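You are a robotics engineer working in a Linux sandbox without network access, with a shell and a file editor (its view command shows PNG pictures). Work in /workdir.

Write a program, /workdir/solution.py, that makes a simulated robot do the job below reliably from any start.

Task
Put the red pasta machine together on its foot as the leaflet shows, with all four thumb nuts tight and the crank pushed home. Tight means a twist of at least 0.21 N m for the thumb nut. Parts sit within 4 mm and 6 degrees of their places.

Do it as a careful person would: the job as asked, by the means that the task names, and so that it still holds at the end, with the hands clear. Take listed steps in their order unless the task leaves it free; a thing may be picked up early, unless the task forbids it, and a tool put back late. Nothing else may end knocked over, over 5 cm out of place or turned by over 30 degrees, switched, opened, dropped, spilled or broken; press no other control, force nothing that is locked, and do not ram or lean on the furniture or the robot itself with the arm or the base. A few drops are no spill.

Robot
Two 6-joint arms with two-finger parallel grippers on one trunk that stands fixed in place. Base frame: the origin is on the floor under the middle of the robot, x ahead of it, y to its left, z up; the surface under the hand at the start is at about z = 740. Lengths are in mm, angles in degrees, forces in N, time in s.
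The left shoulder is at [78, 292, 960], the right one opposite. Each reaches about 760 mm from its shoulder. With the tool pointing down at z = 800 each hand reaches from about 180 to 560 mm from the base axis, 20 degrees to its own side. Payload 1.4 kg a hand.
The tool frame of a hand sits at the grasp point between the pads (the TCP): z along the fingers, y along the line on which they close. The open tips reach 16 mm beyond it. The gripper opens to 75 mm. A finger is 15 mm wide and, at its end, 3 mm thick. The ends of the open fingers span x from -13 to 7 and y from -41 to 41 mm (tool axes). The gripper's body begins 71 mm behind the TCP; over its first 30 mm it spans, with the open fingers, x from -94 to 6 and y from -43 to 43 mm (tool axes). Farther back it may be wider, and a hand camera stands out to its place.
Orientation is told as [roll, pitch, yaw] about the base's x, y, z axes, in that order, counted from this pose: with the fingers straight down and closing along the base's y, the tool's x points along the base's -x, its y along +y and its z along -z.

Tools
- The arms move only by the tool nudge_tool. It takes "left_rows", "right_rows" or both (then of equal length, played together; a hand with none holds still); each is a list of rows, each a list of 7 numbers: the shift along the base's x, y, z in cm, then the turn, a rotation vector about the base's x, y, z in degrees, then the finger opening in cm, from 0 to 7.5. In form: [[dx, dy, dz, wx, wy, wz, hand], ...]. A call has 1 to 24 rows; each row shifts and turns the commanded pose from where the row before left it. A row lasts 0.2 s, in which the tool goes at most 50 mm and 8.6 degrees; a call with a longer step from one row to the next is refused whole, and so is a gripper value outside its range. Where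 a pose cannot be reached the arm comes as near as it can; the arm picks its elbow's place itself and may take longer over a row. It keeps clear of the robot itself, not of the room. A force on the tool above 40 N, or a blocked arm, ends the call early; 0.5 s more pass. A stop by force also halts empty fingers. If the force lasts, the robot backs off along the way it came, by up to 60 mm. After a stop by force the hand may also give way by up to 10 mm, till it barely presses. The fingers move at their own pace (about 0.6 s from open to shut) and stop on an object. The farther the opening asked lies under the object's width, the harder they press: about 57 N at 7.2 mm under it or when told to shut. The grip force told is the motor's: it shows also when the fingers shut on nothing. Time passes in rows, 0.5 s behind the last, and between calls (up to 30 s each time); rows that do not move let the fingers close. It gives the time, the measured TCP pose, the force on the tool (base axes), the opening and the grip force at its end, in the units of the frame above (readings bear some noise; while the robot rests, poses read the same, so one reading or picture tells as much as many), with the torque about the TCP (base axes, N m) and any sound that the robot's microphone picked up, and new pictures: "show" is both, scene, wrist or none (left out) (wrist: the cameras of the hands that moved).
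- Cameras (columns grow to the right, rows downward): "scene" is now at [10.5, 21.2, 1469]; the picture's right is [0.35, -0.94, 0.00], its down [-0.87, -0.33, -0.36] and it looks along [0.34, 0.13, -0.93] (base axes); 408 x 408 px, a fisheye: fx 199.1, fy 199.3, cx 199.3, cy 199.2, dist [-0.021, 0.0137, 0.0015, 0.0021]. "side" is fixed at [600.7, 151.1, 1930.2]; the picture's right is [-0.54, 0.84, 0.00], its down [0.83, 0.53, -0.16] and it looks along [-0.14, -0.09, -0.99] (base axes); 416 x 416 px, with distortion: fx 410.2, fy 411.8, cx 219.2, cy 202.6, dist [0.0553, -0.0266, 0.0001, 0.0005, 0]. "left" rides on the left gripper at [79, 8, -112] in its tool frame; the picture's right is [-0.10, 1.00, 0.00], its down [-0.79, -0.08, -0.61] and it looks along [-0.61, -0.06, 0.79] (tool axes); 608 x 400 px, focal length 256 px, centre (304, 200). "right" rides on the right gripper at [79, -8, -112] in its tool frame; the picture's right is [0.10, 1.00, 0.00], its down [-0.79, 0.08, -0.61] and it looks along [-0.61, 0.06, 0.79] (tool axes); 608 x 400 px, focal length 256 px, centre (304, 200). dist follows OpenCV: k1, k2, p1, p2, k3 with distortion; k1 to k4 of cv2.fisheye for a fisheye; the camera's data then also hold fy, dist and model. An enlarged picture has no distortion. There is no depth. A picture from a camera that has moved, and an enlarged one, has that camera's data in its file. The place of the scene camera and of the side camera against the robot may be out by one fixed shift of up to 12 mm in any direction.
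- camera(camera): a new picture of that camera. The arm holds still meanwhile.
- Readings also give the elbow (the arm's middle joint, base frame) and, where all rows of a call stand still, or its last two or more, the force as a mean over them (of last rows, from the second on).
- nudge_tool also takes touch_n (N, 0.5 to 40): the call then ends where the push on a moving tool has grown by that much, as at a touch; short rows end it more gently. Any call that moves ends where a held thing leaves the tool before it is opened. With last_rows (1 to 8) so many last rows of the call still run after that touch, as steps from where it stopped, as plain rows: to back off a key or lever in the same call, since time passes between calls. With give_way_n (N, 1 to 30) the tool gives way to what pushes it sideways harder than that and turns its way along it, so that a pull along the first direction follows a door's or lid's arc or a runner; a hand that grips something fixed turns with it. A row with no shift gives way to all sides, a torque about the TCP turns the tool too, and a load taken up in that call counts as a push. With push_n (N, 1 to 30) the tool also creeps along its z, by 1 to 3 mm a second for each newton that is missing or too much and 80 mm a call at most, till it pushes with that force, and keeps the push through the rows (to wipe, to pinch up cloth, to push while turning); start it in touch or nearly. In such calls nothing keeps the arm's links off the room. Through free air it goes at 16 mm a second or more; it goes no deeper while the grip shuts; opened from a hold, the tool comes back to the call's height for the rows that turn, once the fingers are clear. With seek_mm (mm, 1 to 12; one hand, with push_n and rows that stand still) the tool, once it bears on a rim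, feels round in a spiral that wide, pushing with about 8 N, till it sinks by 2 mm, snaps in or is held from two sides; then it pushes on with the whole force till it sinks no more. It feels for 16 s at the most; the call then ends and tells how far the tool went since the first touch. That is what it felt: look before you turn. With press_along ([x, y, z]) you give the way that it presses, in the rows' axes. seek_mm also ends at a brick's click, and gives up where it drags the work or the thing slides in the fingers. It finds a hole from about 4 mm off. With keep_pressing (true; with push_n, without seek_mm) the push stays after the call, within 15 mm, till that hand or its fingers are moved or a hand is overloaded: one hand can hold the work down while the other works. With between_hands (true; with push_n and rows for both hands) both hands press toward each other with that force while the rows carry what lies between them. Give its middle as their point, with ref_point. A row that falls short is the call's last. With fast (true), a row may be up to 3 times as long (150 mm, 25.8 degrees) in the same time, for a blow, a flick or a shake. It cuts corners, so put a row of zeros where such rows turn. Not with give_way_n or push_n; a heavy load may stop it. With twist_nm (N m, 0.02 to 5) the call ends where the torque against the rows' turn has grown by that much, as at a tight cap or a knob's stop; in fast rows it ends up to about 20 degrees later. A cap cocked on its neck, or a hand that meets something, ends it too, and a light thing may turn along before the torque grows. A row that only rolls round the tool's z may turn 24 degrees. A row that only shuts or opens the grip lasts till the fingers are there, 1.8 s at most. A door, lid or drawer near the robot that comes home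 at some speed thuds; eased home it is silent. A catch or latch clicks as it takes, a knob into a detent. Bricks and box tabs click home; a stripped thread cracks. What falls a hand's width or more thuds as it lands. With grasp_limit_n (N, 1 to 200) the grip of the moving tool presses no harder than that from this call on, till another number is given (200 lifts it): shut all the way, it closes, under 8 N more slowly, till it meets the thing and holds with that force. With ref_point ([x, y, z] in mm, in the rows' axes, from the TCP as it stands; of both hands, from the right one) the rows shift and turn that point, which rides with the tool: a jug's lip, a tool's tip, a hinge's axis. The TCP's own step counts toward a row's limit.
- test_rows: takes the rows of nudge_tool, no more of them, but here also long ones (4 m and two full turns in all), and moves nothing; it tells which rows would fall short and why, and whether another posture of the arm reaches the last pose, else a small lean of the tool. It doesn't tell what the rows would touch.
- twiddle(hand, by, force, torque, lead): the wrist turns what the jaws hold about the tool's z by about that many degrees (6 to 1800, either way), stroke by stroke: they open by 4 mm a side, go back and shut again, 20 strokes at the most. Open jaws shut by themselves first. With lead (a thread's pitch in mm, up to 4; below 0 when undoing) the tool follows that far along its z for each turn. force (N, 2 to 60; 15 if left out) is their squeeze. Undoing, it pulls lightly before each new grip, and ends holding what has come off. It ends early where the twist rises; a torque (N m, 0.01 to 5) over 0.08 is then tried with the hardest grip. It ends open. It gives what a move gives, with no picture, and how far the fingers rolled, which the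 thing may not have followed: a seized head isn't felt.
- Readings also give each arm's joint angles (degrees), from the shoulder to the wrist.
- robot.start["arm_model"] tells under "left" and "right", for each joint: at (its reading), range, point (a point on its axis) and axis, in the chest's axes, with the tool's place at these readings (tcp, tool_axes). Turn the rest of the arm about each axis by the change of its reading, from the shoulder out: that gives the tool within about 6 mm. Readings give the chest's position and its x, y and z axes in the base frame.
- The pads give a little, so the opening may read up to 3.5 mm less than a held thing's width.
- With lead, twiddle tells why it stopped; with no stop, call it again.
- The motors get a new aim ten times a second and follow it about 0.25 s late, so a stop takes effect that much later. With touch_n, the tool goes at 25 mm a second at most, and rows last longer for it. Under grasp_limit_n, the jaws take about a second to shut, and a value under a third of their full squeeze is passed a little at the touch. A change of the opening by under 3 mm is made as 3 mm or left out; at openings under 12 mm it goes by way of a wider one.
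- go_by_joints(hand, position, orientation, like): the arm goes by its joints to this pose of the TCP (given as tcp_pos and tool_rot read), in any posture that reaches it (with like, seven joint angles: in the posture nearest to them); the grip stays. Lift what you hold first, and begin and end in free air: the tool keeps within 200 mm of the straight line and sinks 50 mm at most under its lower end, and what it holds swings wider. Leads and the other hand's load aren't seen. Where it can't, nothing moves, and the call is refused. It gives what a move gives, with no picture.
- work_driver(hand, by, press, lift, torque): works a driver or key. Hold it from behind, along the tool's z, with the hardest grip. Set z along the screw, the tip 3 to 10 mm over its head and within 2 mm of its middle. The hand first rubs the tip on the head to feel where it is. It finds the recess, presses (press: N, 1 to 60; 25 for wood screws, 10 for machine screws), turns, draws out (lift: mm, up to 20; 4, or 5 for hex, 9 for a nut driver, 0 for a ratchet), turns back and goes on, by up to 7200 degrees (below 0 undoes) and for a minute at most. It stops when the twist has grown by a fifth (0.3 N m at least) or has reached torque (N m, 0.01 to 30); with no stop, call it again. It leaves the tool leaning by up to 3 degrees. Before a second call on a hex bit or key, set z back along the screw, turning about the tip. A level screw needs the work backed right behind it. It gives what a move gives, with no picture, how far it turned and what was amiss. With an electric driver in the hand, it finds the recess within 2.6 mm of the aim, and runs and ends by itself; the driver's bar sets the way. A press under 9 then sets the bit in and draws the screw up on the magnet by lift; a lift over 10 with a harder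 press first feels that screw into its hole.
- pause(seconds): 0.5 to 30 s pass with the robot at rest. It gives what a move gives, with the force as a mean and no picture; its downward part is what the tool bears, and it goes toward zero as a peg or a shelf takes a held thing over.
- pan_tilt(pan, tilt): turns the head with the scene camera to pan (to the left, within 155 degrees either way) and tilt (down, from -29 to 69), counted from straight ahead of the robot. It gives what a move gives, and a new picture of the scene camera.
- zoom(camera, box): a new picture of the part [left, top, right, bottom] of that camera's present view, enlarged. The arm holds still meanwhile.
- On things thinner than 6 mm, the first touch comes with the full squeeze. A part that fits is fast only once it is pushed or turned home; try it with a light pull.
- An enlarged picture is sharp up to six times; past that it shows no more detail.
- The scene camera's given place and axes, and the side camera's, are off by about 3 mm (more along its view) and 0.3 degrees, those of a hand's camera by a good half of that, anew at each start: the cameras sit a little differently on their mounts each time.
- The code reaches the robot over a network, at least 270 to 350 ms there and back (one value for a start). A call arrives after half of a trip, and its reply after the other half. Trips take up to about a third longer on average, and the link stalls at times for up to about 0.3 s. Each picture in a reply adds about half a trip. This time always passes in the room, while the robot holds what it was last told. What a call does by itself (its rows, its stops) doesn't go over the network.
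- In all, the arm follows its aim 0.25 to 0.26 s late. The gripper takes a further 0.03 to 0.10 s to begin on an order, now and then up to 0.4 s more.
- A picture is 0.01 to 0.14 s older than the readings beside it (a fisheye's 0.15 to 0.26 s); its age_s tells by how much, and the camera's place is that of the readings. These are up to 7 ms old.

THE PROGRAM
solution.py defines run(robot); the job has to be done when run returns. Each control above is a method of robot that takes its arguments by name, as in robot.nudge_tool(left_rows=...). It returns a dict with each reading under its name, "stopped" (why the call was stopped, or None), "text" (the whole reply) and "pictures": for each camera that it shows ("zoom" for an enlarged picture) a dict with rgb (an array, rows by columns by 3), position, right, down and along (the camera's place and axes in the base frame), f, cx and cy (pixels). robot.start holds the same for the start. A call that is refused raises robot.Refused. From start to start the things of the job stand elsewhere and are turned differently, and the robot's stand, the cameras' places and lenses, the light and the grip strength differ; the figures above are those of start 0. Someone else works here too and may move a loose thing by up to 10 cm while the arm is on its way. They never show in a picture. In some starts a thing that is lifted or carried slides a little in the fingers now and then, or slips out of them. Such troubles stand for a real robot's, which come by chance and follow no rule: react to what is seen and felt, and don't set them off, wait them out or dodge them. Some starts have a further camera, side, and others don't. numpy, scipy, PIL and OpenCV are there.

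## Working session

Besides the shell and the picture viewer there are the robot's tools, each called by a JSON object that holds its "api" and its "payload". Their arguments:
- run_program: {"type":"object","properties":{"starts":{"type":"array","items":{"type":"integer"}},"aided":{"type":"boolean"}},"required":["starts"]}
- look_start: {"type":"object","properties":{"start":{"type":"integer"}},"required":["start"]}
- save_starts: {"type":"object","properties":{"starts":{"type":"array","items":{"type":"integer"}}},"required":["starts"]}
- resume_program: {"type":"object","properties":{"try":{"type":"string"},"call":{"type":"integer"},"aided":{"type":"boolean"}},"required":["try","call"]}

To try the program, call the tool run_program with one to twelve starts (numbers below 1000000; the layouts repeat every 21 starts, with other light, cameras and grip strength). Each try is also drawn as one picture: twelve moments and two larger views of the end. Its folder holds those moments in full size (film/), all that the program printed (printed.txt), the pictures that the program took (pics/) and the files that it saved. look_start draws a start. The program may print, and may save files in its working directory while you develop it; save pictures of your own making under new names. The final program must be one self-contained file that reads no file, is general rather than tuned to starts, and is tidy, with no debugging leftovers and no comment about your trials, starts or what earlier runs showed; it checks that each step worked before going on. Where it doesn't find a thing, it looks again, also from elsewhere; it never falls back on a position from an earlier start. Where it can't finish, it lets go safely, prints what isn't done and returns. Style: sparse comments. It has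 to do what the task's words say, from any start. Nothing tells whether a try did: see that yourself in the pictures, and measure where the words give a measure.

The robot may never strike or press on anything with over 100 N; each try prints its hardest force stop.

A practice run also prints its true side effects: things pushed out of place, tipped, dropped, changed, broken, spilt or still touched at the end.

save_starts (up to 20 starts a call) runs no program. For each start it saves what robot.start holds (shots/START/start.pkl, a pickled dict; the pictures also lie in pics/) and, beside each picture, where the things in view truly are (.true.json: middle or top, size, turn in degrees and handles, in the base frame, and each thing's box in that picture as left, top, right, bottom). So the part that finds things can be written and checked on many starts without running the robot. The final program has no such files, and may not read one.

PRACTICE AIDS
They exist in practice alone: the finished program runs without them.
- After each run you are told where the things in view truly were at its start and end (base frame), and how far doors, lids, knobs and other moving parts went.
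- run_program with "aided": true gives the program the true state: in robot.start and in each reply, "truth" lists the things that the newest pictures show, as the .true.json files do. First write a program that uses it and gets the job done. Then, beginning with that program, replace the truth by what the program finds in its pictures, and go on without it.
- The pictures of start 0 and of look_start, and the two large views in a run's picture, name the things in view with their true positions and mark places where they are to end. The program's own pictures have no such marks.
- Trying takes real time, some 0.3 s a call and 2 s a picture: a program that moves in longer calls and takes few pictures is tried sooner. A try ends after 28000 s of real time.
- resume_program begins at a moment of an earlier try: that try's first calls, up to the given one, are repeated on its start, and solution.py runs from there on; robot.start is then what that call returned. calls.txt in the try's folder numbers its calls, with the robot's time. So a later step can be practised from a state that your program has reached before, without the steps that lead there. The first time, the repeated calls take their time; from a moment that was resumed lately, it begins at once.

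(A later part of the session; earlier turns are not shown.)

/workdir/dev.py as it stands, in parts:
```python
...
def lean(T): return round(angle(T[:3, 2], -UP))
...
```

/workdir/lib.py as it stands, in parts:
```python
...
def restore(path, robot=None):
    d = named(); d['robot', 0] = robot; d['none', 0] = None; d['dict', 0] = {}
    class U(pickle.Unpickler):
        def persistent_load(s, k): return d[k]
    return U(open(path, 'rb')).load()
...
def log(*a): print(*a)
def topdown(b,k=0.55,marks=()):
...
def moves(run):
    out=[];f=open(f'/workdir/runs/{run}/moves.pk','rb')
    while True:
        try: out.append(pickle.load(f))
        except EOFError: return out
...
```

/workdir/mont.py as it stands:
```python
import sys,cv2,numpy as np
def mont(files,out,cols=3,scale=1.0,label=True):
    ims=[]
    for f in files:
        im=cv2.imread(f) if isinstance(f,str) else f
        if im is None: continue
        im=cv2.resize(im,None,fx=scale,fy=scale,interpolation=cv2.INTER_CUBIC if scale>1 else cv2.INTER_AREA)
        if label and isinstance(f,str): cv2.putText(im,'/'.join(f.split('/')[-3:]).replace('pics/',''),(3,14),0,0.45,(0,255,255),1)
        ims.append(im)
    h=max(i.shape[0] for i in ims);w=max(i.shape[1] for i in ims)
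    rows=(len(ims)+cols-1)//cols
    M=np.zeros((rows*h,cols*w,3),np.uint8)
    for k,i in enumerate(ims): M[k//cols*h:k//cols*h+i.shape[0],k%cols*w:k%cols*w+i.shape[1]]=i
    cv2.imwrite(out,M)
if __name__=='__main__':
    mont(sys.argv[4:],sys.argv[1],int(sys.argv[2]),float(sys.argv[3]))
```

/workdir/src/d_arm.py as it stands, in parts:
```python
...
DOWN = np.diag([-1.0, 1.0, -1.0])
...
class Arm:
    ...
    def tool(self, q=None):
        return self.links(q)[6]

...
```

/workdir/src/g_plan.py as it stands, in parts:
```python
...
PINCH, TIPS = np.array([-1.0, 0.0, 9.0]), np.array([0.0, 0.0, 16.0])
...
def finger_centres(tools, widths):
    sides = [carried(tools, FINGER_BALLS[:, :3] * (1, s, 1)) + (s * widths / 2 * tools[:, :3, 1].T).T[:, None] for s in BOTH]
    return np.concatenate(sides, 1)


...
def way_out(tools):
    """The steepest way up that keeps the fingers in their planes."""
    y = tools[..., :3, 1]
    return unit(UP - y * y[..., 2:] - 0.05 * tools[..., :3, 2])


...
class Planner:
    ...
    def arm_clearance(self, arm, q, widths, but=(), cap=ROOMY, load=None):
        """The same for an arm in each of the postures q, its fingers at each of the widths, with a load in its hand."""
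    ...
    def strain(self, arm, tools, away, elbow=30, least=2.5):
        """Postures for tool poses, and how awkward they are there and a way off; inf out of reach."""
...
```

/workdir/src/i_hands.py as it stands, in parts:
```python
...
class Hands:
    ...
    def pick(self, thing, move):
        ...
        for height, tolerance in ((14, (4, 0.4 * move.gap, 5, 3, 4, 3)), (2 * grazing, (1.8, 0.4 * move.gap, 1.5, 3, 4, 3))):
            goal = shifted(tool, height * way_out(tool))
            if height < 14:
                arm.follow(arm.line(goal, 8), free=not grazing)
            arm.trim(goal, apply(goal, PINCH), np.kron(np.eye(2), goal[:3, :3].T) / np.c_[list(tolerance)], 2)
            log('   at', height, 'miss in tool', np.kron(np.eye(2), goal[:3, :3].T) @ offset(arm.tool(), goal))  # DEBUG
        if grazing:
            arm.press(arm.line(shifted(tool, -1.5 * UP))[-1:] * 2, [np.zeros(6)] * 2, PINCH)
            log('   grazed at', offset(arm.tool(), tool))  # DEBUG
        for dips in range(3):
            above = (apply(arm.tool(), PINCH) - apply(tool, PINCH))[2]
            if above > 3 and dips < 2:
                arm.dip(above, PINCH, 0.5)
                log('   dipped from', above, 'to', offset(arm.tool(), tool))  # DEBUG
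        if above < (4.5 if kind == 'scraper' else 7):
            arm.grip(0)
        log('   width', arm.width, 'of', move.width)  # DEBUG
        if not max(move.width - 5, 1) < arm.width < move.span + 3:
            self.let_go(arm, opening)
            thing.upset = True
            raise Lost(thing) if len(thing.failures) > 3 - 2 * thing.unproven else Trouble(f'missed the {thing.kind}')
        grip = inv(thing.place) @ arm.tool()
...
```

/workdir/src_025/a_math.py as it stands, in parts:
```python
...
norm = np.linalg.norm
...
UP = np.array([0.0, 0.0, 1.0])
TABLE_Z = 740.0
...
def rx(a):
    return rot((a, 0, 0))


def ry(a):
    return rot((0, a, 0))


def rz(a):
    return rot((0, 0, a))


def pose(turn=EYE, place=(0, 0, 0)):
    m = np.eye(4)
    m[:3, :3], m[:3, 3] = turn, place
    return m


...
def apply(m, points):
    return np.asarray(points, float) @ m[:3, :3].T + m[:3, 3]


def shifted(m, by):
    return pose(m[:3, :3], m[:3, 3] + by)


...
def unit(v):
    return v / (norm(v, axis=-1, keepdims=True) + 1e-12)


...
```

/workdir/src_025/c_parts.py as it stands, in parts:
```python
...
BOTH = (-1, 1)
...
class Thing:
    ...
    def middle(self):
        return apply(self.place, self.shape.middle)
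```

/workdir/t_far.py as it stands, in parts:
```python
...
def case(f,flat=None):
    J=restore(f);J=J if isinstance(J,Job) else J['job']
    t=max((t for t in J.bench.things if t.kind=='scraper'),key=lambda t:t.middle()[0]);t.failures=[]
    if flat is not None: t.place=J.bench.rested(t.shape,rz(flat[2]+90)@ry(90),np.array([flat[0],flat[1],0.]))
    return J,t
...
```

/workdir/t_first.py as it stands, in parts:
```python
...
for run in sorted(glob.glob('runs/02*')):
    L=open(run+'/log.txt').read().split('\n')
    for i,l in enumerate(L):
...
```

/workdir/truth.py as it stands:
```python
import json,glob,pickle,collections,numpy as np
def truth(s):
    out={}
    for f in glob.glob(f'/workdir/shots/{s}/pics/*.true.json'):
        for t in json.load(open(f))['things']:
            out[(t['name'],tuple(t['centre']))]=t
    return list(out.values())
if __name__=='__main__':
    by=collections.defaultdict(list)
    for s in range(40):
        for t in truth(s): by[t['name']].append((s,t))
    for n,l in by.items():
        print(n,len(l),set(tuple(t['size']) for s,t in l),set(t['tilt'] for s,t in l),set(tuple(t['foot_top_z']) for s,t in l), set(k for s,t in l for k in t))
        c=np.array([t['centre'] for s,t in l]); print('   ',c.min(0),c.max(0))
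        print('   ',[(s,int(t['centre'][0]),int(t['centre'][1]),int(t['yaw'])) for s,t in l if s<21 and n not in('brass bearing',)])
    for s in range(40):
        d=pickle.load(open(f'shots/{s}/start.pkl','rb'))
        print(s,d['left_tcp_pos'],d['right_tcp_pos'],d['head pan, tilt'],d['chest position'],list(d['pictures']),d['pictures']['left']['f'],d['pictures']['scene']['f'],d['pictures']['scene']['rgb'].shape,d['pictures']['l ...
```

```bash
cd /workdir && export OMP_NUM_THREADS=1 OPENBLAS_NUM_THREADS=1; cat > t_end.py <<'E'
from t_far import *
def scan2(J,t,elbow=30):
    b,P=J.bench,J.planner
    print(t.middle(), t.place[:3,1])
    for arm in J.arms:
      for s in BOTH:
        tools=[];par=[]
        for yaw in range(-80,81,10):
          for L in range(20,62,3):
            for roll in range(-40,41,5):
              for flip in (0,180):
                # heading along -s*Y in the part's frame
                R=t.place[:3,:3]@rz(-90*s+yaw)@rx(roll)@ry(-L)@DOWN@rz(flip)
                end=apply(t.place,(0,s*83,7))
                d=unit(R[:,2]*(1,1,0)); n=unit(R[:,1]*(1,1,0))
                w=min(14*abs(np.tan(np.radians(yaw)))+4/np.cos(np.radians(yaw))+10,70)
                T=pose(R,end+14*d+n*(n@t.place[:3,1])*-s*(w-10)/2-R@TIPS)
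                low=finger_centres(T[None],np.array([w]))[0][:,2].min()-2
                T=shifted(T,(TABLE_Z+0.5-low)*UP);tools.append(T);par.append((yaw,L,roll,flip,w))
        tools=np.array(tools);par=np.array(par)
        q,c=P.strain(arm,tools,30*way_out(tools),elbow,2.5);i=np.flatnonzero(np.isfinite(c))
        if not len(i): continue
        room=P.arm_clearance(arm,q[i],[par[i,4]],[t],6)
        for ok,name in ((room>0.3,'free'),(room>-30,'any')):
          out={}
          for k,r in zip(i[ok],room[ok]):
            y=tools[k][:3,1];tilt=round(np.degrees(np.arcsin(abs(y[2]))));yaw=round(90-np.degrees(np.arccos(abs(unit(y*(1,1,0))@t.place[:3,1]))))
            key=tilt//6
            o=(yaw,tilt,round(lean(tools[k])),int(par[k,3]),round(q[k,2]),round(float(r)))
            if key not in out or o<out[key]: out[key]=o
          print(arm.name,s,name,[out[k] for k in sorted(out)])
for f in ('runs/025_start39/ck_0011.pk','runs/025_start26/ck_0011.pk'):
    J,t=case(f);scan2(J,t)
E
python t_end.py 2>&1 | tail -20
```

```text
[741.37   1.48 747.48] [-0.24  0.97  0.  ]
left 1 free []
left 1 any [(50, 5, 53, 0, 31, -25), (40, 10, 54, 0, 34, -18), (30, 15, 54, 0, 36, -20), (20, 20, 56, 0, 37, -21), (10, 25, 54, 0, 30, -19), (0, 35, 50, 0, 31, -13), (0, 40, 50, 0, 36, -6)]
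right -1 free []
right -1 any [(50, 40, 63, 0, 30, -7)]
[ 741.14 -161.83  747.5 ] [-0.67  0.75  0.  ]
right -1 free [(70, 40, 61, 0, 31, 3)]
right -1 any [(80, 30, 64, 0, 32, -20), (70, 40, 61, 0, 31, 3)]
right 1 free [(60, 0, 44, 0, 39, 4), (60, 10, 45, 0, 36, 4), (60, 15, 43, 0, 30, 4), (50, 20, 42, 0, 31, 4), (50, 25, 44, 0, 37, 4), (0, 30, 37, 0, 32, 4), (0, 40, 44, 0, 55, 4)]
right 1 any [(30, 5, 47, 0, 35, -28), (20, 10, 48, 0, 31, -27), (20, 15, 46, 0, 39, -27), (10, 20, 45, 0, 35, -20), (0, 25, 42, 0, 31, -4), (0, 30, 36, 180, 44, -26), (0, 40, 44, 0, 55, 4)]
```

```bash
cd /workdir && export OMP_NUM_THREADS=1 OPENBLAS_NUM_THREADS=1; grep -n "def topdown" -A16 lib.py | head -30; grep -n "leaflet" src/*.py | cut -c1-220; ls runs/026_start39 runs/026_start39/n | head -30
```

```text
44:def topdown(b,k=0.55,marks=()):
45-    im=np.full((int(680*k),int(1300*k),3),40,np.uint8)
46-    px=lambda p: np.int32(np.c_[(650-p[:,1])*k,(880-p[:,0])*k])
47-    pl,h=b.table; cv2.fillConvexPoly(im,px(apply(pl,[(h[0],h[1],0),(h[0],-h[1],0),(-h[0],-h[1],0),(-h[0],h[1],0)])),(80,110,80))
48-    col={RED:(40,40,200),BRASS:(30,190,230),BLUE:(255,90,30),BLACK:(0,0,0),WOOD:(90,140,190),PALE:(210,210,210),MIRROR:(210,210,210)}
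49-    for sh,pl in b.bodies():
50-        for p in sorted(sh.pieces,key=lambda p:apply(pl,p.corners)[:,2].max()): cv2.fillConvexPoly(im,cv2.convexHull(px(apply(pl,p.corners))),col[p.material])
51-    for s in (1,-1): cv2.circle(im,tuple(px(np.array([[60,300*s]]))[0].tolist()),int(680*k),(150,150,0),1)
52-    for m in marks: cv2.circle(im,tuple(px(np.array([m]))[0].tolist()),14,(255,0,255),1)
53-    return im
54-def moves(run):
55-    out=[];f=open(f'/workdir/runs/{run}/moves.pk','rb')
56-    while True:
57-        try: out.append(pickle.load(f))
58-        except EOFError: return out
59-def scatter(x,y,c,title,xr,yr,cr=(40,120),w=250,h=230):
60-    im=np.full((h,w,3),255,np.uint8);px=lambda a,b:(int((a-xr[0])/(xr[1]-xr[0])*w),int(h-(b-yr[0])/(yr[1]-yr[0])*h))
src/a_math.py:1:"""Puts the red pasta machine together as the leaflet shows (mm, degrees, N)."""
src/c_parts.py:71:    'leaflet': Shape([prism([(0, 0), (152, 264), (156, 264), (156, 0)], (-211.5, 211.5), 1, PALE)], step=6),
src/f_bench.py:241:        for kind, yaws in (('leaflet', np.arange(-20, 21, 2)), ('rack', np.arange(-45, 46, 3))):
src/f_bench.py:243:            self.find_fixture(view, kind, self.table[0][:3, 3] + (200 * (kind == 'leaflet'), 0, 0), 450, yaws)
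src/g_plan.py:535:# ---------------------------------------------------------------- the leaflet's steps
src/j_job.py:100:        """One go at a step of the leaflet; tells whether it is done."""
runs/026_start39:
calls.txt
ck_0011.pk
ck_0037.pk
ck_0051.pk
ck_0054.pk
ck_0064.pk
ck_0100.pk
ck_0130.pk
ck_0157.pk
ck_0180.pk
cks.txt
film
film.png
log.txt
moves.pk
n
pics
printed.txt
solution.py
truth.pk

runs/026_start39/n:
0014_fingers.jpg
0014_fingers.pk
0015_anchor.jpg
0015_anchor.pk
0017_anchor.jpg
0017_anchor.pk
0019_anchor.jpg
```

```bash
cd /workdir && export OMP_NUM_THREADS=1 OPENBLAS_NUM_THREADS=1; python - <<'E'
from t_far import *
ims=[]
for f in ('runs/025_start39/ck_0011.pk','runs/025_start26/ck_0011.pk'):
    J,t=case(f);ims.append(topdown(J.bench,0.7,[t.middle()]))
cv2.imwrite('v/b.png',np.hstack(ims))
E
python mont.py v/a.png 2 1 runs/026_start39/film/$(ls runs/026_start39/film | sed -n 3p) runs/026_start26/film/$(ls runs/026_start26/film | sed -n 3p)
```

```text
(no output)
```

View /workdir/v/b.png

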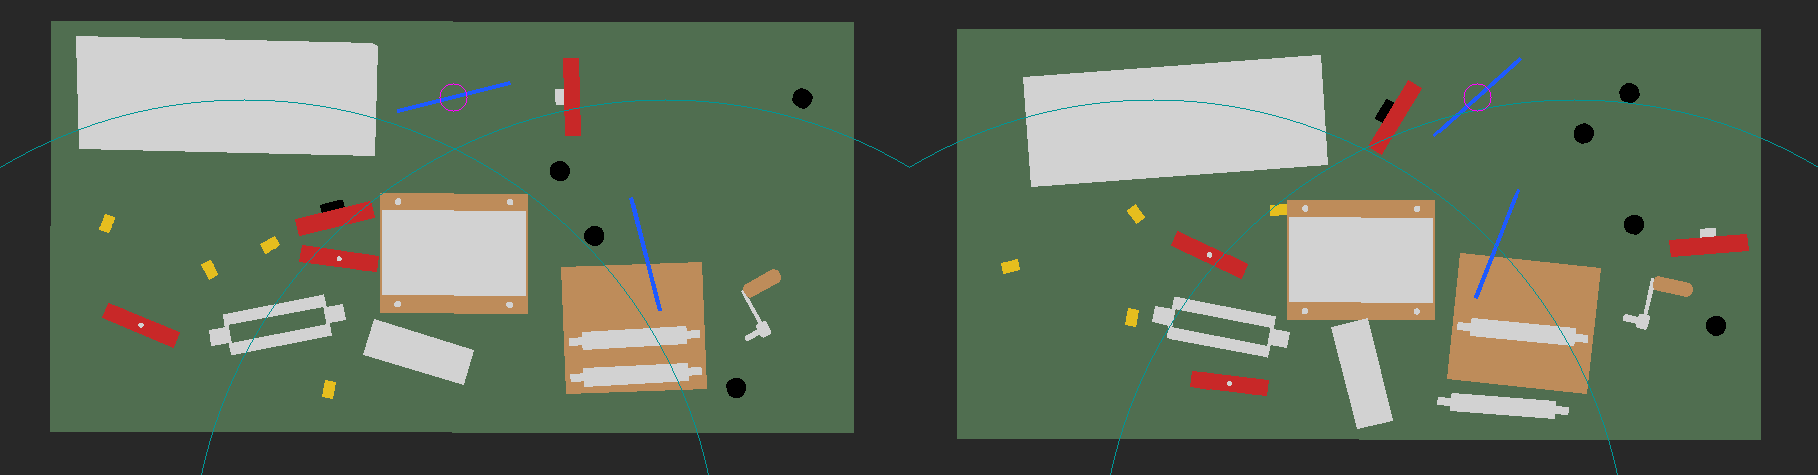

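View /workdir/v/a.png

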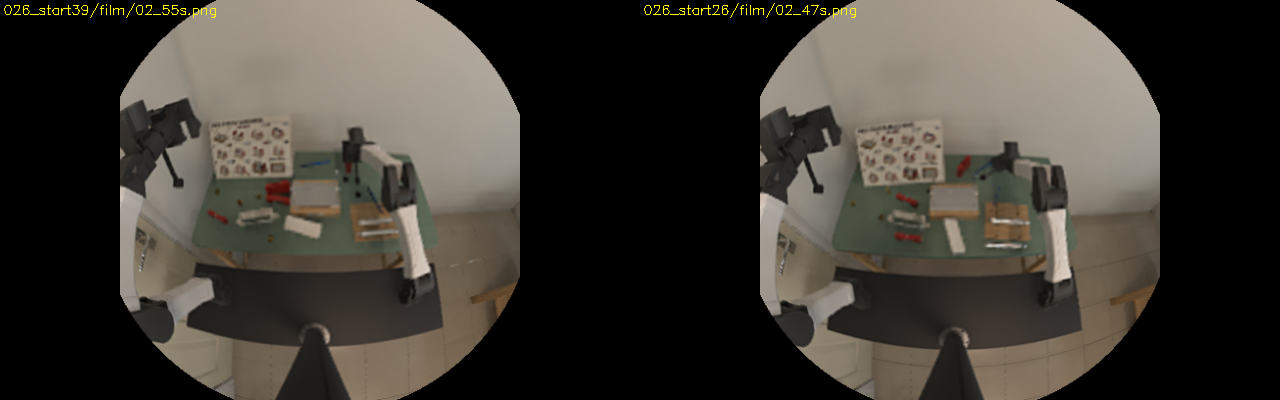

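```bash
cd /workdir && export OMP_NUM_THREADS=1 OPENBLAS_NUM_THREADS=1; cat > t_end2.py <<'E'
from t_far import *
exec(open('t_end.py').read().split("for f in")[0].split('from t_far import *')[1])
def scan3(J,t):
    P=J.planner
    for arm in J.arms:
        tools=[];par=[]
        for y in range(-76,77,19):
          for yaw in range(-30,31,10):
            for L in range(40,66,2):
              for s in BOTH:
                for flip in (90,-90):
                  R=t.place[:3,:3]@rz(90-90*s+yaw)@ry(-L)@DOWN@rz(flip)
                  T=pose(R,apply(t.place,(0,y,10))-R@TIPS)
                  low=finger_centres(T[None],np.array([18]))[0][:,2].min()-1.5
                  tools.append(shifted(T,(TABLE_Z-low)*UP));par.append((L,yaw,y,flip))
        tools=np.array(tools);par=np.array(par)
        q,c=P.strain(arm,tools,25*UP,28,2.5);i=np.flatnonzero(np.isfinite(c))
        if len(i):
            room=P.arm_clearance(arm,q[i],[18],[t],6)
            print(arm.name,sorted([(*par[k].tolist(),round(q[k,2]),round(r)) for k,r in zip(i,room) if r>0],key=lambda o:o[0]+abs(o[1])/3)[:10])
for f in ('runs/025_start39/ck_0011.pk','runs/025_start26/ck_0011.pk'):
    J,t=case(f);J.bench.things=[x for x in J.bench.things if x is t or norm(x.middle()-t.middle())>240];scan2(J,t);scan3(J,t)
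m=moves('026_start39');print(len(m),type(m[0]),m[0].keys() if isinstance(m[0],dict) else [type(x) for x in m[0]])
E
python t_end2.py 2>&1 | tail -22; sed -n 40,52p runs/026_start39/calls.txt | cut -c1-150; sed -n 150,345p src/d_arm.py
```

```text
[741.37   1.48 747.48] [-0.24  0.97  0.  ]
left 1 free []
left 1 any [(50, 5, 53, 0, 31, -25), (40, 10, 54, 0, 34, -18), (30, 15, 54, 0, 36, -20), (20, 20, 56, 0, 37, -21), (10, 25, 54, 0, 30, -19), (0, 35, 50, 0, 31, -13), (0, 40, 50, 0, 36, -6)]
right -1 free []
right -1 any [(50, 40, 63, 0, 30, -7)]
left []
right [(54, 0, -76, 90, 31, 2), (54, 0, -57, 90, 30, 2), (52, -10, -76, 90, 30, 2), (56, 0, -76, 90, 36, 2), (56, 0, -57, 90, 36, 2), (54, -10, -76, 90, 36, 2), (58, 0, -76, 90, 40, 2), (58, 0, -57, 90, 40, 2), (56, -10, -76, 90, 41, 2), (60, 0, -76, 90, 43, 2)]
[ 741.14 -161.83  747.5 ] [-0.67  0.75  0.  ]
right -1 free [(80, 35, 61, 0, 35, 4), (70, 40, 61, 0, 31, 4)]
right -1 any [(80, 30, 64, 0, 32, -11), (70, 40, 61, 0, 31, 4)]
right 1 free [(60, 0, 44, 0, 39, 4), (60, 10, 45, 0, 36, 4), (60, 15, 43, 0, 30, 4), (50, 20, 42, 0, 31, 4), (50, 25, 44, 0, 37, 4), (0, 30, 37, 0, 32, 4), (0, 40, 44, 0, 55, 4)]
right 1 any [(30, 5, 47, 0, 35, -28), (20, 10, 48, 0, 31, -27), (20, 15, 46, 0, 39, -27), (10, 20, 45, 0, 35, -20), (0, 25, 42, 0, 31, -4), (0, 30, 36, 180, 44, -26), (0, 40, 44, 0, 55, 4)]
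right [(40, 0, 19, -90, 44, 2), (40, 0, 38, -90, 51, 2), (40, 0, 57, -90, 57, 0), (42, 0, 0, -90, 39, 2), (42, 0, 19, -90, 48, 2), (42, 0, 38, -90, 55, 2), (40, -10, 0, -90, 39, 2), (40, -10, 19, -90, 47, 2), (40, -10, 38, -90, 54, 2), (40, -10, 57, 90, 35, 2)]
97 <class 'dict'> dict_keys(['n', 'side', 'q0', 'aims', 'q', 'by', 'free', 'held', 'in_hand', 'force', 'error', 'torque'])
40 96.7 s nudge_tool
41 97.1 s zoom
42 99.8 s nudge_tool
43 100.2 s zoom
44 102.2 s nudge_tool
45 104.0 s nudge_tool
46 105.7 s nudge_tool
47 107.3 s nudge_tool
48 108.9 s nudge_tool
49 110.6 s nudge_tool
50 111.8 s nudge_tool
51 114.2 s nudge_tool
52 121.3 s nudge_tool

    def carry(self):
        if self.held:
            self.held.place = self.tool() @ self.in_hand

    def sensitivity(self, place_of, point):
        """How each part of the error moves a point that rides with place_of(error)."""
        now = place_of(self.error)
        return lever(point - now[:3, 3]) @ np.array([offset(place_of(self.error + 0.01 * e), now) / 0.01 for e in np.eye(21)]).T

    def doubt(self, point):
        """The covariance of the camera's place, told at a point."""
        slope = self.sensitivity(lambda error: self.camera(error=error), point)
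        return slope @ self.error_cov @ slope.T

    def learn(self, place_of, seen, point, information, floor=(0.3, 0.1)):
        """Takes in that place_of(error) was measured as seen; information holds for a twist about point."""
        information = np.linalg.solve(np.eye(6) + information * np.repeat(floor, 3) ** 2, information)
        prior = self.error
        for _ in range(3):
            slope, motion = self.sensitivity(place_of, point), seen @ inv(place_of(self.error))
            gain = self.error_cov @ slope.T @ np.linalg.solve(information @ slope @ self.error_cov @ slope.T + np.eye(6), information)
            self.error = prior + gain @ (twist_at(motion, point) + slope @ (self.error - prior))
        self.error_cov = self.error_cov - gain @ slope @ self.error_cov
        self.error_cov = (self.error_cov + self.error_cov.T) / 2
        self.carry()

    def band(self, q):
        """How far a joint's aim has to lead before it moves."""
        links = chain(self.side, q)
        load = sum(w * norm((apply(links[k], at) - links[1][:3, 3])[:2]) for k, at, w in LINK_WEIGHTS) / 1000
        return np.array([0.45, 0.17 * (load + 0.3 * self.weight), 1.0, 1.3, 1.02, 0.97]) + self.extra_band

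    def rest_aim(self, q, wrench=None, point=(0, 0, 0)):
        """The aim that holds the arm and its load at q, exerting a wrench (N, N m) at a point of the tool."""
        tool = chain(self.side, q)[6]
        lead = 0 if wrench is None else torques(self.side, q, apply(tool, point), wrench)
        if self.held:
            middle = apply(tool @ self.in_hand, self.held.shape.middle)
            lead = lead + torques(self.side, q, middle, np.r_[self.weight * UP, 0, 0, 0])
        return q + self.bias + lead / STIFFNESS

    def send(self, aims, openings=None, **options):
        """Plays joint aims, one a row, cut into rows that the robot takes."""
        rows, ends, last, pace = [], [], self.command, 3 if options.get('fast') else 1
        for i, aim in enumerate(aims):
            self.opening = float(np.clip(self.opening if openings is None else openings[i], 0, 75))
            goal = chain(self.side, np.clip(aim, JOINT_LOW, JOINT_HIGH))[6]
            step = offset(goal, last)
            for left in range(int(max(norm(step[:3]) / 49, norm(step[3:]) / 8.4) / pace) + 1, 0, -1):
                row = (offset(goal, last) / left / ROW_UNITS).round(2) * (i == 0 or np.any(aim != aims[i - 1]))
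                last = nudged(last, row * ROW_UNITS)
                rows.append([*map(float, row), round(self.opening / 10, 2)])
                ends.append(last)
        self.calls += 1
        self.parked = False
        for i in range(0, len(rows), 24):
            reply = self.robot.nudge_tool(**{self.name + '_rows': rows[i:i + 24]}, **options)
            self.take(reply, ends[i:i + 24][-1])
            if reply['stopped']:
                raise (Slipped if 'left the tool' in reply['stopped'] else Trouble)(reply['stopped'])
            if 'out of reach' in reply['text']:
                self.command = self.read_tool(reply)
                self.reset_command()
                raise Trouble('out of reach')

    def take(self, reply, command):
        tool = self.read_tool(reply)
        self.command, self.adrift = (tool, True) if reply['stopped'] else (command, self.adrift)
        self.width, self.force = reply[self.name + '_gripper_width'], np.array(reply[self.name + '_contact_force'])
        self.torque = np.array(reply[self.name + '_wrist_torque'])
        self.note_joints(refined(self.side, np.delete(reply[self.name + '_joint angles'], 2), 0.04, tool))

    def reset_command(self):
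        """Rows are relative, so their errors add up and a stop leaves the command unknown: an absolute move sets it anew."""
        q = np.clip(self.rest_aim(self.q), JOINT_LOW + 1, JOINT_HIGH - 1)
        tool, self.calls = chain(self.side, q)[6], 0
        angles = Rotation.from_matrix(tool[:3, :3] @ DOWN).as_euler('xyz', degrees=True)
        q0 = self.q  # DEBUG
        try:
            self.take(self.robot.go_by_joints(hand=self.name, position=tool[:3, 3].tolist(), orientation=angles.tolist(),
                                              like=np.insert(q, 2, 0).tolist()), tool)
            self.adrift = False
            log('   reset moved', self.q - q0)  # DEBUG
        except self.robot.Refused:
            pass

    def leads(self, path, least):
        """For each waypoint, the way that each joint is being driven: -1, 0 or 1."""
        reached, way, ways = self.q.copy(), np.zeros(6), []
        for i, q in enumerate(path):
            ahead = path[min(i + 2, len(path) - 1)] - reached
            turning = (np.abs(ahead) > least) & (np.sign(ahead) == np.sign(q - reached))
            way = np.where(turning, np.sign(ahead), way)
            reached = np.where((q - reached) * way > 0, q, reached)
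            ways.append(way)
        return np.array(ways)

    def follow(self, path, opening=None, free=True):
        """Runs through joint waypoints, one a row. In free air it learns from where the joints come to rest."""
        start, ways = self.q, self.leads(path, self.LEAST_STEP)
        aims = [self.rest_aim(q) + way * self.band(q) for q, way in zip(path, ways)]
        aims += aims[-1:] * 2 + [self.rest_aim(path[-1])]
        self.send(aims, None if opening is None else [opening] * len(aims))
        if free:
            short = np.clip(path[-1] - self.q, -1.2, 1.2)
            driven = (ways[-1] != 0) & ((np.abs(self.q - start) > 0.25) | (short * ways[-1] > 0.3))
            self.bias = np.clip(self.bias + 0.25 * short * driven, -1.2, 1.2)
            self.extra_band = np.clip(self.extra_band + 0.1 * short * ways[-1] * driven, -0.5, 1.2)

    def stride(self, legs, lead=0.0, **options):
        """Runs briskly through legs of joint waypoints, each of which begins by setting the fingers."""
        path, openings = [self.q], [self.opening]
        for waypoints, opening in legs:
            path += [path[-1], *waypoints, waypoints[-1]]
            openings += [opening] * (len(waypoints) + 2)
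        aims = [self.rest_aim(q) + way * self.band(q) for q, way in zip(path, self.leads(path, self.LEAST_STEP))]
        aims = aims[:-2] + [aims[-1] + lead] * 2 + [self.rest_aim(path[-1])]
        self.send(aims, openings + openings[-1:], fast=True, **options)

    def pressing(self, path, wrenches, point):
        """The aims for joint waypoints in contact. Small moves are left to the shoulder and to the wrenches."""
        shoulder = np.arange(6) == 1
        ways = self.leads(path, np.where(shoulder, 0.15, 0.8))
        ways *= shoulder | (np.abs(np.diff([self.q, *path], axis=0)) > 0.03)
        return [self.rest_aim(q, w, point) + way * self.band(q) for q, w, way in zip(path, wrenches, ways)]

    def press(self, path, wrenches, point):
        aims = self.pressing(path, wrenches, point)
        self.send(aims + aims[-1:] + [self.rest_aim(path[-1])])

    def pulse(self, step, free=True):
        """Steps some joints a little, while their friction holds the others."""
        start, way = self.q, np.sign(step)
        rest = self.rest_aim(start + step)
        self.send([rest + way * self.band(start) + sum((way == w) * self.pulse_leads[w] for w in BOTH)] * 3 + [rest])
        short = np.clip(start + step - self.q, -1, 1) + 0.15 * way * (np.abs(self.q - start) < 0.05)
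        log('     pulse', step, 'got', self.q - start)  # DEBUG
        for w in BOTH if free else ():
            self.pulse_leads[w] = np.clip(self.pulse_leads[w] + 0.75 * short * (way == w), -1.5, 1.5)

    def sinking(self, depth, point):
        """The step of the shoulder alone that lowers a point of the tool."""
        return (np.arange(6) == 1) * -depth / self.jacobian(apply(self.tool(), point))[2, 1]

    def dip(self, depth, point, push):
        """Makes such a step with the wrist braced by a push."""
        step = self.sinking(depth, point)
        braced = self.rest_aim(self.q + step, np.r_[-push * UP, 0, 0, 0], point)
        lead = np.sign(step) * self.band(self.q) + (step != 0) * self.pulse_leads[1]
        self.send([braced + lead] * 3 + [self.rest_aim(self.q + step)])

    def correction(self, goal, point, weights, later=()):
        """The joint steps that best take the tool to a goal at a point, and the weighted miss without them.

        The joints named in later make their step afterwards, till the tool is there."""
        miss, slope = weights @ twist_at(goal @ inv(self.tool()), point), weights @ self.jacobian(point)
        noise, options = norm(slope, axis=0) * self.STEP_NOISE, []
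        noise[list(later)] = 0
        for used in itertools.product(*[(True,) if j in later else (False, True) for j in range(6)]):
            used = np.array(used)
            part = slope * used
            step = np.linalg.solve(part.T @ part + np.diag(0.05 * noise ** 2 + 1e-6), part.T @ miss)
            options.append((np.hypot(norm(miss - part @ step), norm(noise[used] * np.hypot(1, step[used] / 2))), step * used))
        return min(options, key=lambda o: o[0])[1], options[0][0]

    def trim(self, goal, point, weights, pulses=3):
        for _ in range(pulses):
            step, miss = self.correction(goal, point, weights)
            if miss < 1 or not step.any():
                break
            self.pulse(step)

    def sweep(self, a, b, stride=40.0):
        """Joint waypoints from a to b, at most a stride apart at the tool."""
        tools = chain(self.side, np.linspace(a, b, 9))[6]
        steps = np.array([offset(m, n) for m, n in zip(tools[1:], tools)])
        count = int(8 * max(norm(steps[:, :3], axis=1).max(), 5.5 * norm(steps[:, 3:], axis=1).max()) / stride) + 1
        return list(np.linspace(a, b, count + 1)[1:])

    def line(self, goal, stride=15.0):
        """Joint waypoints along the straight line to a tool pose."""
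        start = self.tool()
        step = offset(goal, start)
        count = int(max(norm(step[:3]), 4 * norm(step[3:])) / stride) + 1
        path = self.joints(np.array([nudged(start, step * (i + 1) / count) for i in range(count)]))
        if slack(path[-1]) < -1:
            raise Trouble('out of reach')
        return list(path if np.isfinite(path).all() else np.linspace(self.q, path[-1], count + 1)[1:])

    def grip(self, opening, force=200):
        self.send([self.rest_aim(self.q)] * 2, [opening] * 2, grasp_limit_n=force)

    def gripper(self, tool=None, width=None):
        tool, width = self.tool() if tool is None else tool, self.width if width is None else width
        return [(FINGERS[s], tool @ pose(EYE, (0, s * width / 2, 0))) for s in BOTH] + [(RAIL, tool)]
```

```bash
cd /workdir && export OMP_NUM_THREADS=1 OPENBLAS_NUM_THREADS=1; cat > t_graze.py <<'E'
from lib import *
import glob,re,os
J=restore('runs/025_start39/ck_0011.pk');J=J if isinstance(J,Job) else J['job']
A={a.side:a for a in J.arms}
rows=[]
for d in sorted(glob.glob('runs/02[456]_*')):
    run=os.path.basename(d);M={m['n']:m for m in moves(run)};head='';w=None
    L=open(d+'/log.txt').read().split('\n')
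    for i,l in enumerate(L):
        if '== ' in l and ' from' in l: head=l
        if 'grazed at' in l or (run=='026_start39' and 'dipped from' in l):
            n=int(l.split()[0]);m=M.get(n) or M.get(n-1)
            off=np.array(re.findall(r'-?\d+\.?\d*',l.split('[')[-1]),float)
            if off[2]<-0.2: continue
            a=A[m['side']];a.q,a.error=m['q'],m['error'];T=a.tool()
            calls=open(d+'/calls.txt').read().split('\n')
            kind=head.split('== ')[1].split()[0];gap=int(head.split('gap ')[1].split()[0])
            w={'nut':27.5,'chute':52,'scraper':4 if 'slant [0. 0. 0.]' in re.sub(r' +',' ',head) else 14,'crank':19,'bearing':20}.get(kind,20)+2*gap
            if run=='026_start39' and kind=='scraper': w=18
            h=lambda x:min(apply(T,(x,s*(w/2+o),16))[2] for s in BOTH for o in (0,2.8))-TABLE_Z
            rows.append((T[2,0],run[4:],kind,round(T[0,3]),round(off[2],1),round(h(6),1),round(h(-6),1),round(T[2,1],2),m['force'].round().tolist(),m['torque'].round(2).tolist()))
for r in sorted(rows): print('%.2f'%r[0],*r[1:])
E
python t_graze.py 2>&1 | tail -60
```

```text
-0.73 start38 scraper 687 1.9 2.7 11.5 0.11 [2.0, 0.0, 2.0] [-0.02, 0.03, -0.05]
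-0.71 start33 nut 706 5.0 7.3 15.8 -0.0 [1.0, 0.0, -0.0] [0.0, 0.0, 0.02]
-0.71 start42 bearing 295 1.3 0.9 9.4 0.03 [-4.0, -5.0, 10.0] [-0.08, 0.04, 0.01]
-0.71 start42 nut 718 4.7 6.6 15.2 -0.02 [1.0, 0.0, 0.0] [-0.04, 0.02, -0.03]
-0.71 start42 nut 700 2.2 4.1 12.6 -0.0 [2.0, 1.0, -0.0] [0.02, 0.05, 0.03]
-0.71 start23 scraper 396 -0.0 1.4 9.9 -0.01 [-3.0, -3.0, 4.0] [0.06, 0.03, 0.07]
-0.71 start23 scraper 674 2.6 4.0 12.5 -0.01 [2.0, -0.0, -0.0] [0.0, 0.04, -0.04]
-0.71 start31 nut 690 1.9 4.7 13.2 0.0 [2.0, -0.0, -0.0] [0.07, 0.07, 0.0]
-0.71 start33 scraper 464 0.1 10.0 18.5 0.03 [0.0, -1.0, 0.0] [0.01, 0.05, -0.02]
-0.70 start42 scraper 614 2.5 1.1 9.5 -0.01 [-1.0, 0.0, 1.0] [0.0, 0.02, 0.02]
-0.69 start29 roller 672 0.9 1.7 10.1 0.21 [2.0, 1.0, -1.0] [0.03, 0.0, 0.03]
-0.57 start22 chute 336 1.6 1.1 7.8 0.03 [-3.0, 3.0, 5.0] [-0.28, 0.04, -0.18]
-0.50 start30 scraper 652 6.0 3.9 9.9 -0.27 [1.0, 1.0, 2.0] [0.0, 0.1, 0.01]
-0.50 start30 scraper 647 6.1 4.6 10.6 -0.28 [2.0, -0.0, 2.0] [0.0, 0.07, 0.03]
-0.48 start31 scraper 381 2.8 1.2 6.9 -0.02 [-3.0, 2.0, 3.0] [0.05, -0.06, 0.08]
-0.47 start33 scraper 307 1.0 1.2 6.9 0.02 [1.0, 0.0, 2.0] [-0.01, 0.05, -0.02]
-0.47 start27 nut 623 0.6 1.9 7.5 -0.01 [-2.0, -1.0, 1.0] [-0.02, -0.03, 0.01]
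-0.46 start31 chute 625 0.6 0.7 6.3 0.01 [7.0, 1.0, 2.0] [-0.01, 0.14, -0.03]
-0.46 start27 nut 556 0.4 1.8 7.3 -0.02 [1.0, 0.0, 0.0] [0.0, 0.05, -0.02]
-0.46 start28 scraper 614 0.4 3.0 8.5 -0.02 [0.0, 0.0, 0.0] [-0.01, 0.03, 0.03]
-0.46 start26 chute 314 0.2 1.3 6.8 0.03 [-1.0, 1.0, 0.0] [-0.03, -0.06, 0.0]
-0.46 start31 scraper 340 0.1 2.0 7.5 0.02 [-1.0, -1.0, 1.0] [-0.02, 0.05, 0.0]
-0.46 start39 chute 370 2.0 3.1 8.5 -0.02 [0.0, 0.0, 1.0] [0.01, 0.03, -0.02]
-0.45 start33 chute 303 0.8 1.9 7.3 0.02 [-1.0, 2.0, 2.0] [-0.01, 0.03, -0.01]
-0.45 start42 crank 412 1.2 1.2 6.6 0.01 [-1.0, -0.0, 3.0] [0.0, 0.01, 0.02]
-0.45 start39 chute 368 -0.2 0.8 6.2 -0.02 [-1.0, -2.0, 2.0] [0.06, 0.07, 0.1]
-0.44 start26 chute 312 0.2 1.2 6.5 0.04 [-1.0, 2.0, 2.0] [-0.04, -0.04, -0.02]
-0.44 start33 chute 362 3.0 2.9 8.2 -0.02 [-2.0, 1.0, 3.0] [0.0, -0.11, 0.04]
-0.43 start23 scraper 330 1.2 2.2 7.3 0.01 [-0.0, 1.0, 1.0] [-0.02, 0.02, 0.0]
-0.33 start30 scraper 659 5.6 4.0 7.9 -0.45 [-3.0, -0.0, 3.0] [0.0, 0.04, 0.04]
-0.32 start23 crank 486 2.4 4.8 8.7 0.01 [3.0, -2.0, 0.0] [0.06, 0.03, 0.06]
-0.30 start27 scraper 513 -0.2 -0.9 2.7 0.01 [0.0, -0.0, 0.0] [-0.01, 0.05, 0.0]
-0.30 start27 chute 351 0.8 2.5 6.1 -0.02 [0.0, 1.0, 0.0] [-0.03, 0.03, 0.0]
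-0.30 start27 chute 352 0.6 2.0 5.6 -0.02 [-1.0, -2.0, 1.0] [-0.02, -0.01, 0.01]
-0.22 start39 scraper 750 5.0 6.1 8.7 -0.87 [-6.0, -1.0, 2.0] [-0.02, -0.01, 0.01]
-0.22 start39 scraper 751 5.0 6.1 8.7 -0.87 [-1.0, 0.0, 1.0] [0.0, 0.0, 0.03]
-0.10 start30 scraper 656 6.3 6.3 7.6 0.31 [-1.0, 0.0, 2.0] [0.03, 0.04, -0.03]
-0.00 start31 scraper 542 1.3 2.9 3.0 -0.01 [-2.0, 0.0, -1.0] [-0.02, -0.02, -0.02]
0.02 start28 scraper 631 1.7 0.7 0.5 -0.26 [-1.0, 1.0, 1.0] [0.04, 0.0, 0.0]
0.31 start42 bearing 513 2.0 7.8 4.1 -0.0 [-2.0, 0.0, -0.0] [-0.03, 0.01, 0.0]
0.47 start23 crank 356 0.3 7.9 2.2 0.03 [-1.0, -2.0, 1.0] [0.03, 0.01, 0.0]
```

```bash
cd /workdir; for r in "024_start33 716" "025_start42 722" "025_start42 706" "025_start31 695"; do set -- $r; echo "--- $r"; grep -A22 "== nut right from \[$2" runs/$1/log.txt | grep -E "spot|at |dipp|graz|width|load|pulse" | sed -E 's/array//g; s/ +/ /g; s/\[ /[/g' | cut -c1-130 | head -12; done; sed -n 100,150p src/d_arm.py
```

```text
--- 024_start33 716
--- 025_start42 722
--- 025_start42 706
--- 025_start31 695
    # The error holds: joint offsets, shift of the base, twist of the camera, passing joint errors (play and flex).
    ERROR_SIGMAS = np.r_[1.5, 2.5, 2.5, 2.5, 1.5, 1.5, 8, 8, 5, 2, 2, 2, 0.25, 0.25, 0.25, [0.15] * 6]
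    LEAST_STEP = np.array([0.06, 0.15, 0.35, 0.1, 0.06, 0.08])
    STEP_NOISE = np.array([0.08, 0.2, 0.45, 0.14, 0.08, 0.1])

    def __init__(self, robot, name):
        self.robot, self.name, self.side = robot, name, SIDES[name]
        self.error, self.error_cov = np.zeros(21), np.diag(self.ERROR_SIGMAS ** 2)
        self.command = self.read_tool(robot.start)
        self.lens = View(robot.start['pictures'][name], picture_place(robot.start['pictures'][name]))
        self.mount = inv(self.command) @ self.lens.place
        self.q = solve(self.side, self.command)
        self.width = self.opening = min(75.0, robot.start[name + '_gripper_width'])
        self.bias, self.extra_band = np.array([0, -0.2, -0.15, -0.1, 0, 0]), np.zeros(6)
        self.pulse_leads = {way: np.zeros(6) for way in BOTH}
        self.held = self.in_hand = self.last_seen = self.as_taken = None
        self.weight, self.force, self.torque, self.calls = 0.0, np.zeros(3), np.zeros(3), 0
        self.parked, self.adrift = False, True

    def read_tool(self, reply):
        turn = Rotation.from_euler('xyz', reply[self.name + '_tool_rot'], degrees=True).as_matrix()
        return pose(turn @ DOWN, reply[self.name + '_tcp_pos'])

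    def links(self, q=None, error=None):
        q, error = self.q if q is None else q, self.error if error is None else error
        shift = pose(EYE, error[6:9])
        return [shift @ m for m in chain(self.side, q + error[:6] + error[15:])]

    def tool(self, q=None):
        return self.links(q)[6]

    def camera(self, q=None, error=None):
        error = self.error if error is None else error
        return self.links(q, error)[6] @ nudged(self.mount, error[9:15])

    def joints(self, tool):
        return solve(self.side, pose(EYE, -self.error[6:9]) @ tool) - self.error[:6] - self.error[15:]

    def jacobian(self, point, q=None):
        q = self.q if q is None else q
        return jacobian(self.side, q + self.error[:6], point - self.error[6:9])

    def note_joints(self, q):
        moved = np.abs(q - self.q)
        fade = np.r_[np.ones(15), np.exp(-moved.max() / 25) * np.ones(6)]
        noise = np.r_[np.zeros(15), 0.15 ** 2 * (1 - fade[15:] ** 2) + 0.1 ** 2 * np.minimum(moved / 0.5, 1) + 0.02 ** 2]
        self.error = self.error * fade
        self.error_cov = self.error_cov * np.outer(fade, fade) + np.diag(noise)
        self.q = q
        self.carry()
```

```bash
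cd /workdir; for r in "024_start33 716" "025_start42 722" "025_start42 706" "025_start31 695"; do set -- $r; echo "--- $r"; sed -E 's/array//g; s/ +/ /g; s/\[ /[/g' runs/$1/log.txt | grep -A22 -E "== nut right from \[$2" | grep -E "spot|at |dipp|graz|width|load|pulse" | cut -c1-130 | head -12; done
```

```text
--- 024_start33 716
1051 2305 spot [(([-4.97, 2.04, -0.52, -1.04, -0.23, -3.4 ]), 'agree 0.67 q 0.84 shown 1.00')]
1053 2308 spot [(([-1.55, -1.43, 0.31, 0.11, 0.32, 1.31]), 'agree 0.30 q 0.80 shown 1.00')]
1053 2308 at 14 miss in tool [1.24 1.12 0.73 1.07 -0.03 0.76]
1055 2312 pulse [-0.81 0. 0. 0.6 -2.47 -0.18] got [-0.69 -0.04 0.01 0.73 -2.16 -0.18]
1056 2313 pulse [0. 0. 0. 0. 0.23 0. ] got [-0.06 0.04 -0.01 -0.02 0.09 -0.02]
1056 2313 at 2 miss in tool [-0.13 -1.48 -1.35 -1.23 0.62 0.36]
1057 2315 grazed at [1.94 -1.88 5.02 0.57 -0.65 0.24]
1058 2317 dipped from 5.072298462804497 to [-0.7 -2.32 -2.74 0.74 0.08 0.19]
1059 2318 width 25.3 of 27.5
1061 2321 load [0.14 -1.28 0.05 -0.65 -0.79 -6.9 ] q 0.80 n 1092
1064 2330 load [-0.23 -0.16 0.05 0.02 0.11 1.54] q 0.82 n 1089
1065 2333 set down at [5.18 4.49 0.92 0.93 -0.74 0.47]
--- 025_start42 722
 945 2217 spot [(([0.55, -1.42, -0.31, 0.01, -0.07, -0.15]), 'agree 0.63 q 0.88 shown 1.00')]
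 947 2220 spot [(([-0.76, 0.53, 0.36, -0.03, 0.23, 0.43]), 'agree 0.22 q 0.84 shown 1.00')]
 947 2220 at 14 miss in tool [2.9 0.45 0.77 0.34 0.21 0.2 ]
 949 2224 pulse [0. 0. 0. -0.31 0.11 -0.24] got [0.1 -0.04 0.09 -0.08 0.18 -0.12]
 950 2226 pulse [0. 0. 0. -0.33 0.29 0. ] got [-0.03 -0.05 -0.56 -0.05 0.25 0.02]
 950 2226 at 2 miss in tool [-3.52 0.34 -0.33 0.52 -0.39 0.05]
 951 2227 grazed at [2.46 -0.47 4.71 -0.19 -0.39 -0.36]
 952 2229 dipped from 4.757767583722057 to [0.86 -0.27 0.29 -0.31 0.06 -0.39]
 953 2230 width 25.2 of 27.5
 955 2232 load [-0.25 0.18 -0.08 -0.05 -0.16 2.84] q 0.79 n 1083
 958 2243 load [-0.1 -0.28 0.05 -0.09 -0.09 0.73] q 0.77 n 1085
 959 2246 set down at [1.67 3.78 2.06 0.91 -0.67 0.61]
--- 025_start42 706
 860 1989 spot [(([-1.69, -1.93, -1.12, -0.48, -0.2 , -17.17]), 'agree 0.53 q 0.88 shown 1.00')]
 862 1992 spot [(([-0.21, 0.64, 0.04, -0.23, -0.2 , -3.32]), 'agree 0.27 q 0.82 shown 1.00')]
 863 1994 pulse [0.68 0. 0. 0.46 2.85 2.96] got [0.73 -0.02 0.1 0.06 2.78 2.88]
 863 1994 at 14 miss in tool [-0.91 0.98 -0.38 -0.32 -0.42 -0.01]
 865 1998 pulse [-0.34 0. 0. 0.46 -1.03 -0.15] got [-0.28 0. -0.25 1.57 -0.95 -0.17]
 866 2000 pulse [-0.29 0. 0. -0.69 -0.89 0. ] got [-0.31 -0.03 -0.31 -0.22 -0.91 -0.01]
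 866 2000 at 2 miss in tool [-1.18 -1.22 -1.66 -1.36 0.97 0.29]
 867 2001 grazed at [1.52 -1.29 2.2 0.55 -0.03 0.16]
 868 2002 width 25.7 of 27.5
 870 2005 load [-0.56 -0.02 -0.04 0.33 0.07 0.76] q 0.80 n 1070
 873 2014 load [-0.4 1.26 -0.57 -0.16 -0.18 -0.04] q 0.88 n 212
 876 2016 load [0.15 -0.84 0.1 0.15 0.07 -0.19] q 0.87 n 616
--- 025_start31 695
 20 65 spot [(([4.15, 5.2 , 4.86, -0.02, -0.66, 4.86]), 'agree 0.58 q 0.75 shown 1.00')]
 22 68 spot [(([-0.1 , -1.31, 0.46, -0.12, 0.11, -1.87]), 'agree 0.30 q 0.79 shown 1.00')]
 23 70 pulse [0. 0. 0. -1. 0.52 1.5 ] got [0.04 -0.04 -0. -1.08 0.26 1.51]
 23 70 at 14 miss in tool [-0.77 0.67 2.07 -0.75 -0.48 0.08]
 24 72 at 2 miss in tool [-0.66 0.72 -0.15 -0.41 -0. 0.11]
 25 73 grazed at [-0.13 0.41 1.87 0.33 0.18 0.19]
 26 74 width 26.2 of 27.5
 28 77 load [-0.17 -0.03 0.86 -0.28 0.06 3.22] q 0.79 n 1028
 31 86 load [0. 0.02 0.1 1.39 -1.33 -0.97] q 0.78 n 1042
 32 89 set down at [5.7 6.14 3.08 1.08 -1.16 -0.59]
 35 93 spot [(([0.69, 1.08, 2.57, 0.66, -0.29, -2.46]), 'agree 0.61 q 0.79 shown 1.00')]
```

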